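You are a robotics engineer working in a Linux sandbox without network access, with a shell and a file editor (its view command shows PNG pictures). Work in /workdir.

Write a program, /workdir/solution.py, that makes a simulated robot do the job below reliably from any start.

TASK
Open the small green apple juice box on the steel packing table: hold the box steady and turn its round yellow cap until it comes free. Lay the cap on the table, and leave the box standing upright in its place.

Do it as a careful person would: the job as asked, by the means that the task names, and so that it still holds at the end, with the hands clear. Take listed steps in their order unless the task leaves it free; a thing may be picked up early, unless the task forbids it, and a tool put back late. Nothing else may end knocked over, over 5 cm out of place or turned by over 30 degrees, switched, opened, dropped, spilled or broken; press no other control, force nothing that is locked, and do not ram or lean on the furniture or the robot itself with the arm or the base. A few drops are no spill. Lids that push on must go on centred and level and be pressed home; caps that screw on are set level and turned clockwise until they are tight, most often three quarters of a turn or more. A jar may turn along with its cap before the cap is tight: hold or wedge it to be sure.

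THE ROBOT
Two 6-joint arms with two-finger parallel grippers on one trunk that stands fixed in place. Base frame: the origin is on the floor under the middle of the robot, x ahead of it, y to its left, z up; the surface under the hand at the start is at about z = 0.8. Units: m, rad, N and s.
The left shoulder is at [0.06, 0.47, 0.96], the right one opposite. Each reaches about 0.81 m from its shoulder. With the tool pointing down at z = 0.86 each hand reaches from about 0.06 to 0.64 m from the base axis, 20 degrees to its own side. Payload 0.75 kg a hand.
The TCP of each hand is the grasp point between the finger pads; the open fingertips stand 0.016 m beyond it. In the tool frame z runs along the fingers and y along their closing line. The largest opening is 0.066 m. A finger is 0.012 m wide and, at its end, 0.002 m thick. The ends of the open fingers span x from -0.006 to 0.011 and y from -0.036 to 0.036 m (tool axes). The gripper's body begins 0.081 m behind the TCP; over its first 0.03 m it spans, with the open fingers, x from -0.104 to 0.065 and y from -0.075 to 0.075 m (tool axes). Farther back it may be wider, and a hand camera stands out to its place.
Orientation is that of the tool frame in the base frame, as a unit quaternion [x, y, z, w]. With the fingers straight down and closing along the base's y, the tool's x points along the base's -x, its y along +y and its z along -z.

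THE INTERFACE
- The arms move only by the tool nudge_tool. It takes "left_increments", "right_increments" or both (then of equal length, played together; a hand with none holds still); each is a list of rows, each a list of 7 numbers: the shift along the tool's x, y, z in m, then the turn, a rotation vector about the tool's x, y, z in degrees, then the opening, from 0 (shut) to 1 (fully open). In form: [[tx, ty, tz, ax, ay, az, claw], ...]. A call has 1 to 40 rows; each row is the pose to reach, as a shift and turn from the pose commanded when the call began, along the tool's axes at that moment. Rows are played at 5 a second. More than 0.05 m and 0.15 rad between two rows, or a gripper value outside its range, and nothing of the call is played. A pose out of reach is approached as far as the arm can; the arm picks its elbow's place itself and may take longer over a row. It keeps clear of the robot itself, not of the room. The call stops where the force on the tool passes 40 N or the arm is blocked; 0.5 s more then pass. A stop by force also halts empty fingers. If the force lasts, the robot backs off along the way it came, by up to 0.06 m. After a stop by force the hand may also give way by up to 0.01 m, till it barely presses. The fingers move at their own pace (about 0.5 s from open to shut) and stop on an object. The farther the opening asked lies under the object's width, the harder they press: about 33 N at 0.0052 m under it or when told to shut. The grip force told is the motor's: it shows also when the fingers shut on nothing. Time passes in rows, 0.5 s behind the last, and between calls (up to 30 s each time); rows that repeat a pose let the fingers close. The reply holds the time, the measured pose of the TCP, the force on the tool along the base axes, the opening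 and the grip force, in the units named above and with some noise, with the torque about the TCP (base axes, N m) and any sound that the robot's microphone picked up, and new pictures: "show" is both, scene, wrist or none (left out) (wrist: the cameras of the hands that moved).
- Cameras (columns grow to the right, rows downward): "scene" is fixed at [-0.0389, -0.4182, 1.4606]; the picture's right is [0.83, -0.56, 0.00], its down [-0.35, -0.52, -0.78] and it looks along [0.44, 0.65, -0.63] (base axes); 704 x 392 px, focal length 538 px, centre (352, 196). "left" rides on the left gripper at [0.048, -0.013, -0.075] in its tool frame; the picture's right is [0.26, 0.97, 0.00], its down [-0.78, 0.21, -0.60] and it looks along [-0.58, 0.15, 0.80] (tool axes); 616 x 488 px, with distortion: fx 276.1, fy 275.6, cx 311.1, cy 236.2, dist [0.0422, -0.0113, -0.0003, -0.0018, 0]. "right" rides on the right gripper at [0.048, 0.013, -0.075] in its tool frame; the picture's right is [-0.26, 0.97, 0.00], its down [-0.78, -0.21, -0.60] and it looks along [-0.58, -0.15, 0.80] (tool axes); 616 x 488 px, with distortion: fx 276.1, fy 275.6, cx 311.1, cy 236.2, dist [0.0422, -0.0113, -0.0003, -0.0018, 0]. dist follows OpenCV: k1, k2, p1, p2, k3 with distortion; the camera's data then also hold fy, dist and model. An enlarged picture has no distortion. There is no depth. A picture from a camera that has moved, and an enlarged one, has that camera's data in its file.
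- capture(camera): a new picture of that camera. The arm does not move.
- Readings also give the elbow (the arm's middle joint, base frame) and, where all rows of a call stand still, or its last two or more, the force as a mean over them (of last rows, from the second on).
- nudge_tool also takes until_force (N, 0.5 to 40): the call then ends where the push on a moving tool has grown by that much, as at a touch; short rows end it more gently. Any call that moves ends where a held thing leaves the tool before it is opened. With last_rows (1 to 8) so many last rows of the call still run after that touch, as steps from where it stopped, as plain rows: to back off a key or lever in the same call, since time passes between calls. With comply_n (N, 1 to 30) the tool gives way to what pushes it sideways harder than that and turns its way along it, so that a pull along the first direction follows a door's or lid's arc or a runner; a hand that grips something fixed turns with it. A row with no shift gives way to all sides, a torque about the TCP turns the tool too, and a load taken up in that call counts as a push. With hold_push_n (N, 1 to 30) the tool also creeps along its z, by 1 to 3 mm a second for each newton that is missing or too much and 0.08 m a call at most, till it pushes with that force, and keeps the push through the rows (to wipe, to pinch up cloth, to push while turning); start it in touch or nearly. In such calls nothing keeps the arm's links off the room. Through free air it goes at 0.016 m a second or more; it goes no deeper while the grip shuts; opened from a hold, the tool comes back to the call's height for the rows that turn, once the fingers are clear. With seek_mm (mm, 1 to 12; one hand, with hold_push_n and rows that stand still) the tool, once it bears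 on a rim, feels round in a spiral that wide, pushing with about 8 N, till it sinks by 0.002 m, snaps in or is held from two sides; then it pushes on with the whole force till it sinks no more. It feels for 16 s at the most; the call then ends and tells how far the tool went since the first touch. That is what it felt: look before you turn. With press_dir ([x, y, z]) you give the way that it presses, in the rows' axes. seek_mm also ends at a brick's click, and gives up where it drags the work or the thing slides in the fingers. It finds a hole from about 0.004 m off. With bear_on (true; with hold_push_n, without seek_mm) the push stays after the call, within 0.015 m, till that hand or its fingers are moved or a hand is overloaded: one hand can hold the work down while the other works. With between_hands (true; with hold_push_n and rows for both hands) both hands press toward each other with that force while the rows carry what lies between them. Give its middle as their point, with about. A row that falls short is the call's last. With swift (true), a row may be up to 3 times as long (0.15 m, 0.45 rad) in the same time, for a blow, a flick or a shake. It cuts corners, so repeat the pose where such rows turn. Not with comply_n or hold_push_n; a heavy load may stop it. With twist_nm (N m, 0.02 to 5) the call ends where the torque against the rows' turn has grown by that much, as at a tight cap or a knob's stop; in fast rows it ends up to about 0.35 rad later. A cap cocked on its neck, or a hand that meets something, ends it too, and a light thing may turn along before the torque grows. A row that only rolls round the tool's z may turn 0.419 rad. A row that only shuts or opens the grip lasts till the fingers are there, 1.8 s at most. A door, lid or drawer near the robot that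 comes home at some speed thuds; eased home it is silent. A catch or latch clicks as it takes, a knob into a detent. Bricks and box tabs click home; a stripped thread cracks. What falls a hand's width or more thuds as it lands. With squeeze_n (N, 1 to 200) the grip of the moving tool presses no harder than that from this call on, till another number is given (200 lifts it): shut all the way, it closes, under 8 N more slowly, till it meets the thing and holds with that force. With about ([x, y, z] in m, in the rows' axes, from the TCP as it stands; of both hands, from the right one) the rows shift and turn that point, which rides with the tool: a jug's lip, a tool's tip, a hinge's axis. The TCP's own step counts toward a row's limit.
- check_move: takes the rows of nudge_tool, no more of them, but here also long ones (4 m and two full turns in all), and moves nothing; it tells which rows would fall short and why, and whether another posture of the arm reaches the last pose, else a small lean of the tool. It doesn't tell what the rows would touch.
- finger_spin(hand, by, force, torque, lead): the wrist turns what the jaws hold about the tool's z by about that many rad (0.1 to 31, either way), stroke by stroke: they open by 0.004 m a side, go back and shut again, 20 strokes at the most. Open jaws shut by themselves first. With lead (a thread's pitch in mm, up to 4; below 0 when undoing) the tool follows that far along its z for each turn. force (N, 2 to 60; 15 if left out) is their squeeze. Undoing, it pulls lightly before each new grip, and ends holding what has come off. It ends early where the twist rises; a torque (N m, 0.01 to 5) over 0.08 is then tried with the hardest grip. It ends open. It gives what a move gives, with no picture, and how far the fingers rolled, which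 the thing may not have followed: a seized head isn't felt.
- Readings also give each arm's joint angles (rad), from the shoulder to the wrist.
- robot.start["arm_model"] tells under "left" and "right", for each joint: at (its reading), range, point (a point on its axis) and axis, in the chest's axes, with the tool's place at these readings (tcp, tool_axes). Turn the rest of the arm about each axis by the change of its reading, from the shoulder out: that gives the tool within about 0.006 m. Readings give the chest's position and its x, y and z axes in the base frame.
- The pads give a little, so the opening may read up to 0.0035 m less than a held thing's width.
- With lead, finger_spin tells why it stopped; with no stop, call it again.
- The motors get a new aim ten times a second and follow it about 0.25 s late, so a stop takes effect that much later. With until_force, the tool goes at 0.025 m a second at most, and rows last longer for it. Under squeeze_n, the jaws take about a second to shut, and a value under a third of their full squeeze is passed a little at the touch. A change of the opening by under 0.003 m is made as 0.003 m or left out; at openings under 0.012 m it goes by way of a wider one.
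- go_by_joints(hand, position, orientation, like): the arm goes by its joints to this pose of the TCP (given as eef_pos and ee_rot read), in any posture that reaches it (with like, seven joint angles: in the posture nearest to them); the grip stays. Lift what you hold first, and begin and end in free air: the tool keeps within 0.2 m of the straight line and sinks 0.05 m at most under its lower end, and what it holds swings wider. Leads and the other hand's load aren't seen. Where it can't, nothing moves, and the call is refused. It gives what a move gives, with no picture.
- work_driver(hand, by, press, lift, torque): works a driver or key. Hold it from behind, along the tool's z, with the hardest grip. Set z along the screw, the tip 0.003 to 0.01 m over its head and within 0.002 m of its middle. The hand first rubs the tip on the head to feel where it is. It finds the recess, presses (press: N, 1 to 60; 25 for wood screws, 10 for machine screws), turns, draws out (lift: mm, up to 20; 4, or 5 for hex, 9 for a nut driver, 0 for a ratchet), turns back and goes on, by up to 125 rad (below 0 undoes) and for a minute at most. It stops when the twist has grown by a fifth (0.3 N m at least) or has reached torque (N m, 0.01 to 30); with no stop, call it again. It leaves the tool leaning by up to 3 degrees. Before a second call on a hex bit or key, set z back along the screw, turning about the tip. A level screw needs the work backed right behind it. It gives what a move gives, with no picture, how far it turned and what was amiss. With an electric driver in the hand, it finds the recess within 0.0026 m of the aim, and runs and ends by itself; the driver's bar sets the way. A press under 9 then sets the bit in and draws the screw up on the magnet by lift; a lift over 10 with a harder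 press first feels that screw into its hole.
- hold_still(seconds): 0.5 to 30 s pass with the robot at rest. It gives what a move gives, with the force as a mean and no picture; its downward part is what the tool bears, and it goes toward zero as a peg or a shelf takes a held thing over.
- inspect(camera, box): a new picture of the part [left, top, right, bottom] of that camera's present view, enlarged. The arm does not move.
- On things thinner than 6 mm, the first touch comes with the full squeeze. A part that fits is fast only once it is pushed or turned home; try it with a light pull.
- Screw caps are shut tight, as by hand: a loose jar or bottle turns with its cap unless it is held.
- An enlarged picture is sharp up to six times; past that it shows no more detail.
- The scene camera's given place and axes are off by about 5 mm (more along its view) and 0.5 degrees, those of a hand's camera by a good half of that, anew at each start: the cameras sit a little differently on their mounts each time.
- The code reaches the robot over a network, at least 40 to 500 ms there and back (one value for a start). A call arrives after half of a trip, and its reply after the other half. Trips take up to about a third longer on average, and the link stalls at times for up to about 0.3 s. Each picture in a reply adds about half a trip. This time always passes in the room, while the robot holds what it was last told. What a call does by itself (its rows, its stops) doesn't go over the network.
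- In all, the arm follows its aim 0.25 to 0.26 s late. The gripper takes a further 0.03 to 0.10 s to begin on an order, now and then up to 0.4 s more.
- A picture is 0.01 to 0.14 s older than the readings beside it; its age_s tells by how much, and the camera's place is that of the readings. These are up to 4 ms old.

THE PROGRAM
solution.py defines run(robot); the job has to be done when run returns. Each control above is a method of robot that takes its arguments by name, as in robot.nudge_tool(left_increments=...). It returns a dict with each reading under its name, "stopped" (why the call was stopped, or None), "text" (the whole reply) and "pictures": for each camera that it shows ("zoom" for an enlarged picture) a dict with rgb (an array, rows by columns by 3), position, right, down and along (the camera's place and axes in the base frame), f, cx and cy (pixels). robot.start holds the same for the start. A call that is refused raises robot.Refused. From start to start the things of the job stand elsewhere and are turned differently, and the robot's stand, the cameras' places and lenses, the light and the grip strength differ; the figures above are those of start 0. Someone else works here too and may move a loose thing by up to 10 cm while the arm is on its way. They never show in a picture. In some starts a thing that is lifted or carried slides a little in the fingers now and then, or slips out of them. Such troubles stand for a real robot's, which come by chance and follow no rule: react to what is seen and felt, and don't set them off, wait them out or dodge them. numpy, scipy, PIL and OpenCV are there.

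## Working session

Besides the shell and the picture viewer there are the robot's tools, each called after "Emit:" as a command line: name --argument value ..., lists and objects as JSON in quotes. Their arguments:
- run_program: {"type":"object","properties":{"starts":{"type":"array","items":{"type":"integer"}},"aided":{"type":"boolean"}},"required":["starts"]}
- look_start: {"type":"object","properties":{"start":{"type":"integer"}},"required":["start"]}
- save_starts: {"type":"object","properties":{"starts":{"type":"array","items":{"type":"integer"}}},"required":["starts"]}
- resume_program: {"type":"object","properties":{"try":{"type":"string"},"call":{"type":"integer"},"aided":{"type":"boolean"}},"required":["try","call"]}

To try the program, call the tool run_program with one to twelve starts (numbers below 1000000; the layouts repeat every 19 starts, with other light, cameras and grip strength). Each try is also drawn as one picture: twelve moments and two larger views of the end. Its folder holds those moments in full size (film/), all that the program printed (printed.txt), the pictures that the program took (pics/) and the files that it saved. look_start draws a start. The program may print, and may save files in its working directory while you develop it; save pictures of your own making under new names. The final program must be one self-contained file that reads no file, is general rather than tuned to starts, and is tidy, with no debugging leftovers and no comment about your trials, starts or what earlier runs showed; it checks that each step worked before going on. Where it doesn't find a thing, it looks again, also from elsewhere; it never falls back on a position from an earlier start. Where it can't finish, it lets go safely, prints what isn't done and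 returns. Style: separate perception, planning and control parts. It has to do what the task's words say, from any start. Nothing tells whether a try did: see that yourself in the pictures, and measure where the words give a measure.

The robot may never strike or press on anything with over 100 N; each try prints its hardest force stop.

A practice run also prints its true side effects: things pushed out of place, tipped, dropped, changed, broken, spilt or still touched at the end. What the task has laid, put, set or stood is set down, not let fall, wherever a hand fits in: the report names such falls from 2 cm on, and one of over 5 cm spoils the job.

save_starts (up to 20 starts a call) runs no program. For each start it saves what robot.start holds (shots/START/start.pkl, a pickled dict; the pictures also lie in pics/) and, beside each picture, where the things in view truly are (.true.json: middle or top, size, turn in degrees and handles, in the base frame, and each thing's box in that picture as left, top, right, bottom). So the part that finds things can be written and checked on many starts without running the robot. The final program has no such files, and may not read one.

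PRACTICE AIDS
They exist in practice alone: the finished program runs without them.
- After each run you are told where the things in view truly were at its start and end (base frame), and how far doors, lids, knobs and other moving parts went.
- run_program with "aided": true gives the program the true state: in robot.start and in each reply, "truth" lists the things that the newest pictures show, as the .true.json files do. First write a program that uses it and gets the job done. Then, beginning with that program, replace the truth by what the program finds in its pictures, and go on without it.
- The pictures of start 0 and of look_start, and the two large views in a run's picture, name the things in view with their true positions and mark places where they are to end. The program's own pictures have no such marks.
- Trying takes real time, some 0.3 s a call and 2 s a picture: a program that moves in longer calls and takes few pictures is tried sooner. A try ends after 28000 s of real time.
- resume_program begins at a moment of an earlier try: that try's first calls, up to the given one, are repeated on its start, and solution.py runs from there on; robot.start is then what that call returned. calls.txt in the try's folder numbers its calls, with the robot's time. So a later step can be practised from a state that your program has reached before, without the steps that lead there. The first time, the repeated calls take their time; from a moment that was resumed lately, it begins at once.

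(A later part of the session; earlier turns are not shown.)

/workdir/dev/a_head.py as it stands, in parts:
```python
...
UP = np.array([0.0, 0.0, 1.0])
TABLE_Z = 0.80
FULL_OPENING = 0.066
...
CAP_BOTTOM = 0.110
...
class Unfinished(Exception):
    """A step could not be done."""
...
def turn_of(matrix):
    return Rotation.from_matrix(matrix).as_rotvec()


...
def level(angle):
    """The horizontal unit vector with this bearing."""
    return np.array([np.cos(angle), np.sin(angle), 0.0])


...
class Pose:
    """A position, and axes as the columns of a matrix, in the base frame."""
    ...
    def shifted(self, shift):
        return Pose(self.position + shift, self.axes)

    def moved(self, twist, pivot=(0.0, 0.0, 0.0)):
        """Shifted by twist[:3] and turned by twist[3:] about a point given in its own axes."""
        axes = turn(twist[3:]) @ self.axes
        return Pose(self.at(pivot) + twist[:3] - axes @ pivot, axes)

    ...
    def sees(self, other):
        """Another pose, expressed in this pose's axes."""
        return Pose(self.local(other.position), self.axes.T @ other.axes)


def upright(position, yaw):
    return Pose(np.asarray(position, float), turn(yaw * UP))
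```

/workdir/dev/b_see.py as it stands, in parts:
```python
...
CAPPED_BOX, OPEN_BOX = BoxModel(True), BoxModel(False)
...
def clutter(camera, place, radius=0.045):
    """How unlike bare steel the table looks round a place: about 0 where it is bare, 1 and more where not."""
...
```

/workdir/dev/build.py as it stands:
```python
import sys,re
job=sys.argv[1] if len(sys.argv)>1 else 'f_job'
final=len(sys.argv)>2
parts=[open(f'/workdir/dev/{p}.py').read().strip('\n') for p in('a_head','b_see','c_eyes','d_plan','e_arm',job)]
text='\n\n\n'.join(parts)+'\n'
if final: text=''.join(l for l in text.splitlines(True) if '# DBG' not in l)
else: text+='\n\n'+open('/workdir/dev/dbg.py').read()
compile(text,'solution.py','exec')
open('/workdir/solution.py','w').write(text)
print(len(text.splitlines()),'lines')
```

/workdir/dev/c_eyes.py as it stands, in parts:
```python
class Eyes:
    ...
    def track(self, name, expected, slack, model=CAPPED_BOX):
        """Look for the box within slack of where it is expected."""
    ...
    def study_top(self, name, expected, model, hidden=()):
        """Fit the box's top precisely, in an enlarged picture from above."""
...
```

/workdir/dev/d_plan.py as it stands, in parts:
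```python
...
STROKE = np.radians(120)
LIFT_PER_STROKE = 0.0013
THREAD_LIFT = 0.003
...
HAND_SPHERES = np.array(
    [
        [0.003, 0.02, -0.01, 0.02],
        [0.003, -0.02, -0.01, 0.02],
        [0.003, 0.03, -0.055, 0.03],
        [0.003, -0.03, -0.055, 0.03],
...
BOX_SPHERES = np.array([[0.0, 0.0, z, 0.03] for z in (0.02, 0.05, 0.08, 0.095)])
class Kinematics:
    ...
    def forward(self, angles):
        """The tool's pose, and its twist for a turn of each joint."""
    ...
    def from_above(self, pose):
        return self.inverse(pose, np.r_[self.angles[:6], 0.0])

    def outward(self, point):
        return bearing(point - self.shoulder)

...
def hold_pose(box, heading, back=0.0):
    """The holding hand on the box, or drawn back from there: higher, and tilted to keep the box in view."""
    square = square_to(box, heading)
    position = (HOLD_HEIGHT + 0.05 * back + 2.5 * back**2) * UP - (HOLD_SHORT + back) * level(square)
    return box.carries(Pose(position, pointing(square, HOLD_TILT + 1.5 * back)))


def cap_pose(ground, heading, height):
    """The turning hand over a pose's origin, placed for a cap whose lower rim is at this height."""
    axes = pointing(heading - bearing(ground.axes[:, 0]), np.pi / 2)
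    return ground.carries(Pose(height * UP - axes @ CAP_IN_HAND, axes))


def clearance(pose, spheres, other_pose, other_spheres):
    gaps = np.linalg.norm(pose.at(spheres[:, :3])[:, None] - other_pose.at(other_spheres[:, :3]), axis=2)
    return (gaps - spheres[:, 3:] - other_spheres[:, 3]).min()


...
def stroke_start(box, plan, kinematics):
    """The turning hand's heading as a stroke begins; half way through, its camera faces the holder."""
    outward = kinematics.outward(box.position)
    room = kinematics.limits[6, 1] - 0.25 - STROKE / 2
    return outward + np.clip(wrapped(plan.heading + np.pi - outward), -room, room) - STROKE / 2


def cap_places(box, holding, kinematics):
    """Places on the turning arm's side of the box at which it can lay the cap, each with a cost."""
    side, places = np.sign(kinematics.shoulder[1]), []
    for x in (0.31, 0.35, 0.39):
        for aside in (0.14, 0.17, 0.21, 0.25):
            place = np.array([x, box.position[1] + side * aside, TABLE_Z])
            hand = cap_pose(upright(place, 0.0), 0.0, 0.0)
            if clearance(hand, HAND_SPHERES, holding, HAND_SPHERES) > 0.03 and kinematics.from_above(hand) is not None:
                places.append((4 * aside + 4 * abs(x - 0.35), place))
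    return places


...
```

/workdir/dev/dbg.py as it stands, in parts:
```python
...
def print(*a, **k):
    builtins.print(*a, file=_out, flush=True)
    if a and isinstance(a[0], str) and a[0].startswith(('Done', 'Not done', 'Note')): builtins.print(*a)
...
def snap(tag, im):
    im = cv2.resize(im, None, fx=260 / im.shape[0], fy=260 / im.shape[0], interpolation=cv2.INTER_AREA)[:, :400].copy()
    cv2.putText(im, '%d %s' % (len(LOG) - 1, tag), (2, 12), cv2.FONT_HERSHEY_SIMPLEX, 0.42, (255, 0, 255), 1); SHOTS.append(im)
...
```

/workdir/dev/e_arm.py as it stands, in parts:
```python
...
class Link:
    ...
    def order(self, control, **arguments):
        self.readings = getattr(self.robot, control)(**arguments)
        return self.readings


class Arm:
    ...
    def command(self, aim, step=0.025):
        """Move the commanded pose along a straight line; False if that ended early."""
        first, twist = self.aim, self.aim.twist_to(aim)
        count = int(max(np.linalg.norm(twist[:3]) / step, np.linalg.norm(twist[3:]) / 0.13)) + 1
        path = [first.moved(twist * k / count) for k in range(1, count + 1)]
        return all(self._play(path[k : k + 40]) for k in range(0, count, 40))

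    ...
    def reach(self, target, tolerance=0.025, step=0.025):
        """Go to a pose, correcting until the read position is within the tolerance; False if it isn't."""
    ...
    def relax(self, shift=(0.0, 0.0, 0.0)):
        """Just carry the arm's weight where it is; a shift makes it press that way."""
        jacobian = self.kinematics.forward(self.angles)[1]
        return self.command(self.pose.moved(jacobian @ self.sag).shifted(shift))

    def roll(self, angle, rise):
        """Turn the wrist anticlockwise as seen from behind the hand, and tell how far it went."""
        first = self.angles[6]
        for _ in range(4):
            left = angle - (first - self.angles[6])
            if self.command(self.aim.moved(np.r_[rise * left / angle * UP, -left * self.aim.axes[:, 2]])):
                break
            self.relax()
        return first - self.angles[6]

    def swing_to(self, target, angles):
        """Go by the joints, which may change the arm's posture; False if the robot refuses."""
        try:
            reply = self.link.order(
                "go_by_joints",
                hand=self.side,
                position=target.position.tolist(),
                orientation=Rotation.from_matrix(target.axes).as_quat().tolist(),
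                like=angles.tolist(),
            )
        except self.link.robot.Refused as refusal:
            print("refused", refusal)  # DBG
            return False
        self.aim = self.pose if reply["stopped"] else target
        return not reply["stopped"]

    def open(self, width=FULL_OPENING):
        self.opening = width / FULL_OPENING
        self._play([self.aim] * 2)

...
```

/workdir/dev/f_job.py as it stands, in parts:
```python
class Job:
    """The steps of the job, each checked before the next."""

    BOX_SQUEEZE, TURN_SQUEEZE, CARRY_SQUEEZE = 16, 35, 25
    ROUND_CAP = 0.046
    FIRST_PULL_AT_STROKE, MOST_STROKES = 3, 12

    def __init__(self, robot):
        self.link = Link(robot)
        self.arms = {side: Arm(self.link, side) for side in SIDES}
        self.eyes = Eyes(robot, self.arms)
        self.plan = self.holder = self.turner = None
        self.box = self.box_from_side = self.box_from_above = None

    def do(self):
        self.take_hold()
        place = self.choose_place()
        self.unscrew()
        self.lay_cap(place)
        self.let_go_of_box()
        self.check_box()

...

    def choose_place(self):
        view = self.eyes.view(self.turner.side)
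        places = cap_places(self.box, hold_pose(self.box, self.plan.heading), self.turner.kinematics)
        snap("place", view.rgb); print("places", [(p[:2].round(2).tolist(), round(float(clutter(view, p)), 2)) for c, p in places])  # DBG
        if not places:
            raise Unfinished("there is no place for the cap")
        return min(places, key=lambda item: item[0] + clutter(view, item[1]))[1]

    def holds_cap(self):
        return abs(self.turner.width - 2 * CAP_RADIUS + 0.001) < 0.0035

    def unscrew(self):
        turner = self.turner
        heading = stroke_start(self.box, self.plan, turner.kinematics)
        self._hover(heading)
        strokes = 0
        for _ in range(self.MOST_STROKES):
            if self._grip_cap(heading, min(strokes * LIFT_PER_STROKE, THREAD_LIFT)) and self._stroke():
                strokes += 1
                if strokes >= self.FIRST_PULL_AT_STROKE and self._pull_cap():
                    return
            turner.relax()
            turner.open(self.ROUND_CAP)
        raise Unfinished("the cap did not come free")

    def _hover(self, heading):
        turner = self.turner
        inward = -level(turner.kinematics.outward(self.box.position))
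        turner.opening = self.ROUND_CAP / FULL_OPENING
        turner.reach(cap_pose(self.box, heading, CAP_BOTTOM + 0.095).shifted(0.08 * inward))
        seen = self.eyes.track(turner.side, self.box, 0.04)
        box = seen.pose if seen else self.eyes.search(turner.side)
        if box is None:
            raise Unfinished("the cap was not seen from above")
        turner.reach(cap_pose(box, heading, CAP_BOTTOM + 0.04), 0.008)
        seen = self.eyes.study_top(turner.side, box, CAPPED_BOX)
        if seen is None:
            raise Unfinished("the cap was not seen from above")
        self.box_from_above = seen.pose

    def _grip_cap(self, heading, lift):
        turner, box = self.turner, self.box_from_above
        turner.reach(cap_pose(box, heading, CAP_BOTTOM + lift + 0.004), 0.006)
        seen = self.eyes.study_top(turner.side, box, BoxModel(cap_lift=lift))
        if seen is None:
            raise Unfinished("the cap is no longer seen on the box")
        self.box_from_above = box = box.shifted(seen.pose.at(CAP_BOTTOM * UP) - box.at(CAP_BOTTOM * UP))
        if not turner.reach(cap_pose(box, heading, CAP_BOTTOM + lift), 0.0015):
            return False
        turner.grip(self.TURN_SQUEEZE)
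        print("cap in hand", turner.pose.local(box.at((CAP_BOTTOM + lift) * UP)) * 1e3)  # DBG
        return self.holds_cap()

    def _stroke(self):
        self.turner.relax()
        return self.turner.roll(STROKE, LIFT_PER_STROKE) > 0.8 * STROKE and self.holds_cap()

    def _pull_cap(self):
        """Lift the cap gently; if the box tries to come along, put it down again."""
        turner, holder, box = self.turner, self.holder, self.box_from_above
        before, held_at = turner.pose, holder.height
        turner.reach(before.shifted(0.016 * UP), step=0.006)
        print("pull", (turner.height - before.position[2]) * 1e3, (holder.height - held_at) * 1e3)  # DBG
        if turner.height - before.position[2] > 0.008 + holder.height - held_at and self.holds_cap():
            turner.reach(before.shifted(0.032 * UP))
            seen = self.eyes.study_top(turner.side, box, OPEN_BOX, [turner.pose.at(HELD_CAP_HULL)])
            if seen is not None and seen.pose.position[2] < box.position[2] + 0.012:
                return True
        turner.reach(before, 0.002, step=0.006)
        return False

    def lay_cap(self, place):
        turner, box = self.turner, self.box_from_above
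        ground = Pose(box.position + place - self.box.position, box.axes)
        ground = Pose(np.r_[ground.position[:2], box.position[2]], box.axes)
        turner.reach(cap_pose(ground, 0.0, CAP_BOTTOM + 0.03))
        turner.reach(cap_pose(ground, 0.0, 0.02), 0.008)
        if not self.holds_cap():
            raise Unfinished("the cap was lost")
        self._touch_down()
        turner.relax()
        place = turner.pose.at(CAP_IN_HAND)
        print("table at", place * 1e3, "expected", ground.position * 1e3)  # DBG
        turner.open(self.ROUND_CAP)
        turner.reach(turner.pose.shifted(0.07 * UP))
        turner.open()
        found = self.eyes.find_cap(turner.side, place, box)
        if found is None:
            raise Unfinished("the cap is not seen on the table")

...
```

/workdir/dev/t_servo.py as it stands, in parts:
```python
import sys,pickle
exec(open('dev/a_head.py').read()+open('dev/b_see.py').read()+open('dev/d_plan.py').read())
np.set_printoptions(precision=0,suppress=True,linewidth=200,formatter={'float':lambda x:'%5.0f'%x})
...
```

View /workdir/runs/009_start3/sheet.png

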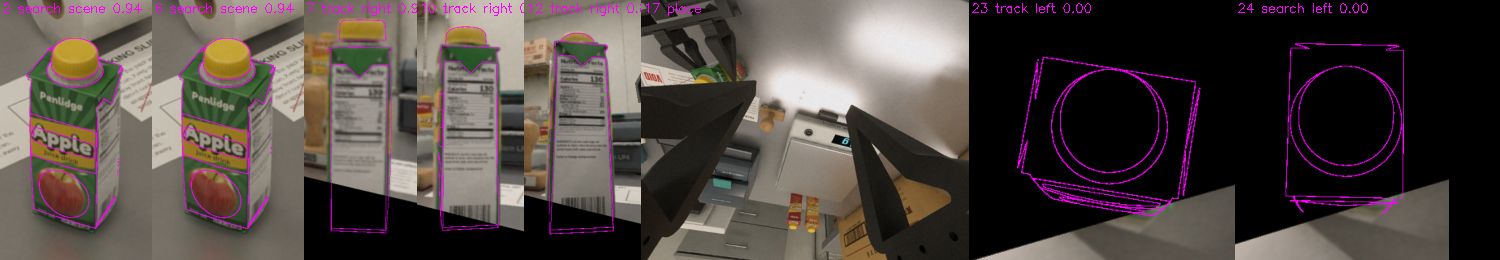

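```bash
cd /workdir; python3 - <<'E'
import re
p='dev/e_arm.py'; s=open(p).read()
old=s[s.index('    def roll(self'):s.index('    def swing_to')]
new='''    def travel(self, target, tolerance=0.025):
        """Go straight to a pose that points down, rolling the way round for which the wrist has room."""
        angles = self.kinematics.from_above(target)
        if angles is None:
            return False
        if abs(angles[6] - self.angles[6]) > 2.0:
            halfway = self.kinematics.forward((self.angles + angles) / 2)[0]
            self.command(Pose((self.aim.position + target.position) / 2, halfway.axes))
        return self.reach(target, tolerance)

    def roll(self, angle, rise):
        """Turn the wrist anticlockwise as seen from behind the hand, and tell how far it went."""
        first, done = self.pose, 0.0
        for _ in range(4):
            left = angle - done
            through = self.command(self.aim.moved(np.r_[rise * left / angle * UP, -left * self.aim.axes[:, 2]]))
            done = -turn_of(first.sees(self.pose).axes)[2]
            if through:
                break
            self.relax()
        return done

'''
s=s.replace(old,new); open(p,'w').write(s)

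p='dev/d_plan.py'; s=open(p).read()
old=s[s.index('def cap_places'):]
new='''def free_heading(place, obstacles, kinematics, margin):
    """A heading at which a hand can be over a cap on the table, clear of (pose, spheres) pairs, or None."""
    for heading in kinematics.outward(place) + np.radians([0, 30, -30, 60, -60, 90, -90, 120, -120, 150, -150]):
        hand = cap_pose(upright(place, 0.0), heading, 0.0)
        if all(clearance(hand, HAND_SPHERES, *obstacle) > margin for obstacle in obstacles):
            if kinematics.from_above(hand) is not None:
                return heading
    return None


def cap_places(box, obstacles, kinematics):
    """(cost, place, heading) for laying the cap on an arm's side of the box."""
    side, places = np.sign(kinematics.shoulder[1]), []
    for x in (0.31, 0.35, 0.39):
        for aside in (0.14, 0.17, 0.21, 0.25):
            place = np.array([x, box.position[1] + side * aside, TABLE_Z])
            heading = free_heading(place, obstacles, kinematics, 0.03)
            if heading is not None:
                places.append((4 * aside + 4 * abs(x - 0.35), place, heading))
    return places
'''
s=s.replace(old,new); open(p,'w').write(s)

p='dev/f_job.py'; s=open(p).read()
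old=s[s.index('    def choose_place'):s.index('    def holds_cap')]
new='''    def choose_place(self):
        view = self.eyes.view(self.turner.side)
        obstacles = (self.box, BOX_SPHERES), (hold_pose(self.box, self.plan.heading), HAND_SPHERES)
        places = cap_places(self.box, obstacles, self.turner.kinematics)
        snap("place", view.rgb); print("places", [(p[:2].round(2).tolist(), round(float(clutter(view, p)), 2), int(np.degrees(h))) for c, p, h in places])  # DBG
        if not places:
            raise Unfinished("there is no place for the cap")
        return min(places, key=lambda item: item[0] + clutter(view, item[1]))[1:]

'''
s=s.replace(old,new)
old=s[s.index('    def unscrew'):s.index('    def _grip_cap')]
new='''    def unscrew(self):
        turner = self.turner
        heading = stroke_start(self.box, self.plan, turner.kinematics)
        self._hover(heading)
        turned = 0.0
        for _ in range(self.MOST_STROKES):
            if self._grip_cap(heading, min(turned / STROKE * LIFT_PER_STROKE, THREAD_LIFT)):
                turner.relax()
                turned += turner.roll(STROKE, LIFT_PER_STROKE)
                if turned > self.FIRST_PULL_AT and self._pull_cap():
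                    return
            turner.relax()
            turner.open(self.ROUND_CAP)
        raise Unfinished("the cap did not come free")

    def _hover(self, heading):
        turner = self.turner
        turner.opening = self.ROUND_CAP / FULL_OPENING
        for look in turner.kinematics.outward(self.box.position) + np.array([0.0, 0.6, -0.6]):
            turner.travel(cap_pose(self.box, look, CAP_BOTTOM + 0.095).shifted(-0.08 * level(look)))
            seen = self.eyes.track(turner.side, self.box, 0.04)
            if seen is not None and turner.travel(cap_pose(seen.pose, heading, CAP_BOTTOM + 0.04), 0.008):
                seen = self.eyes.study_top(turner.side, seen.pose, CAPPED_BOX)
                if seen is not None:
                    self.box_from_above = seen.pose
                    return
        raise Unfinished("the cap was not seen from above")

'''
s=s.replace(old,new)
old=s[s.index('    def _stroke'):s.index('    def _pull_cap')]
s=s.replace(old,'')
s=s.replace("FIRST_PULL_AT_STROKE, MOST_STROKES = 3, 12","FIRST_PULL_AT, MOST_STROKES = np.radians(300), 12")
s=s.replace("self.lay_cap(place)","self.lay_cap(*place)").replace("def lay_cap(self, place):","def lay_cap(self, place, heading):")
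s=s.replace('''        turner.reach(cap_pose(ground, 0.0, CAP_BOTTOM + 0.03))
        turner.reach(cap_pose(ground, 0.0, 0.02), 0.008)
        if not self.holds_cap():
            raise Unfinished("the cap was lost")
''','''        there = turner.travel(cap_pose(ground, heading, CAP_BOTTOM + 0.03)) and self.holds_cap() and turner.reach(cap_pose(ground, heading, 0.02), 0.008)
        if not self.holds_cap():
            self.link.order("hold_still", seconds=2); snap("lost", self.eyes.view(turner.side).rgb); snap("lost", self.eyes.view("scene").rgb)  # DBG
            raise Unfinished("the cap was lost")
        if not there:
            raise Unfinished("the cap could not be taken to its place")
''')
open(p,'w').write(s)
E
python3 dev/build.py
```

```text
1135 lines
```

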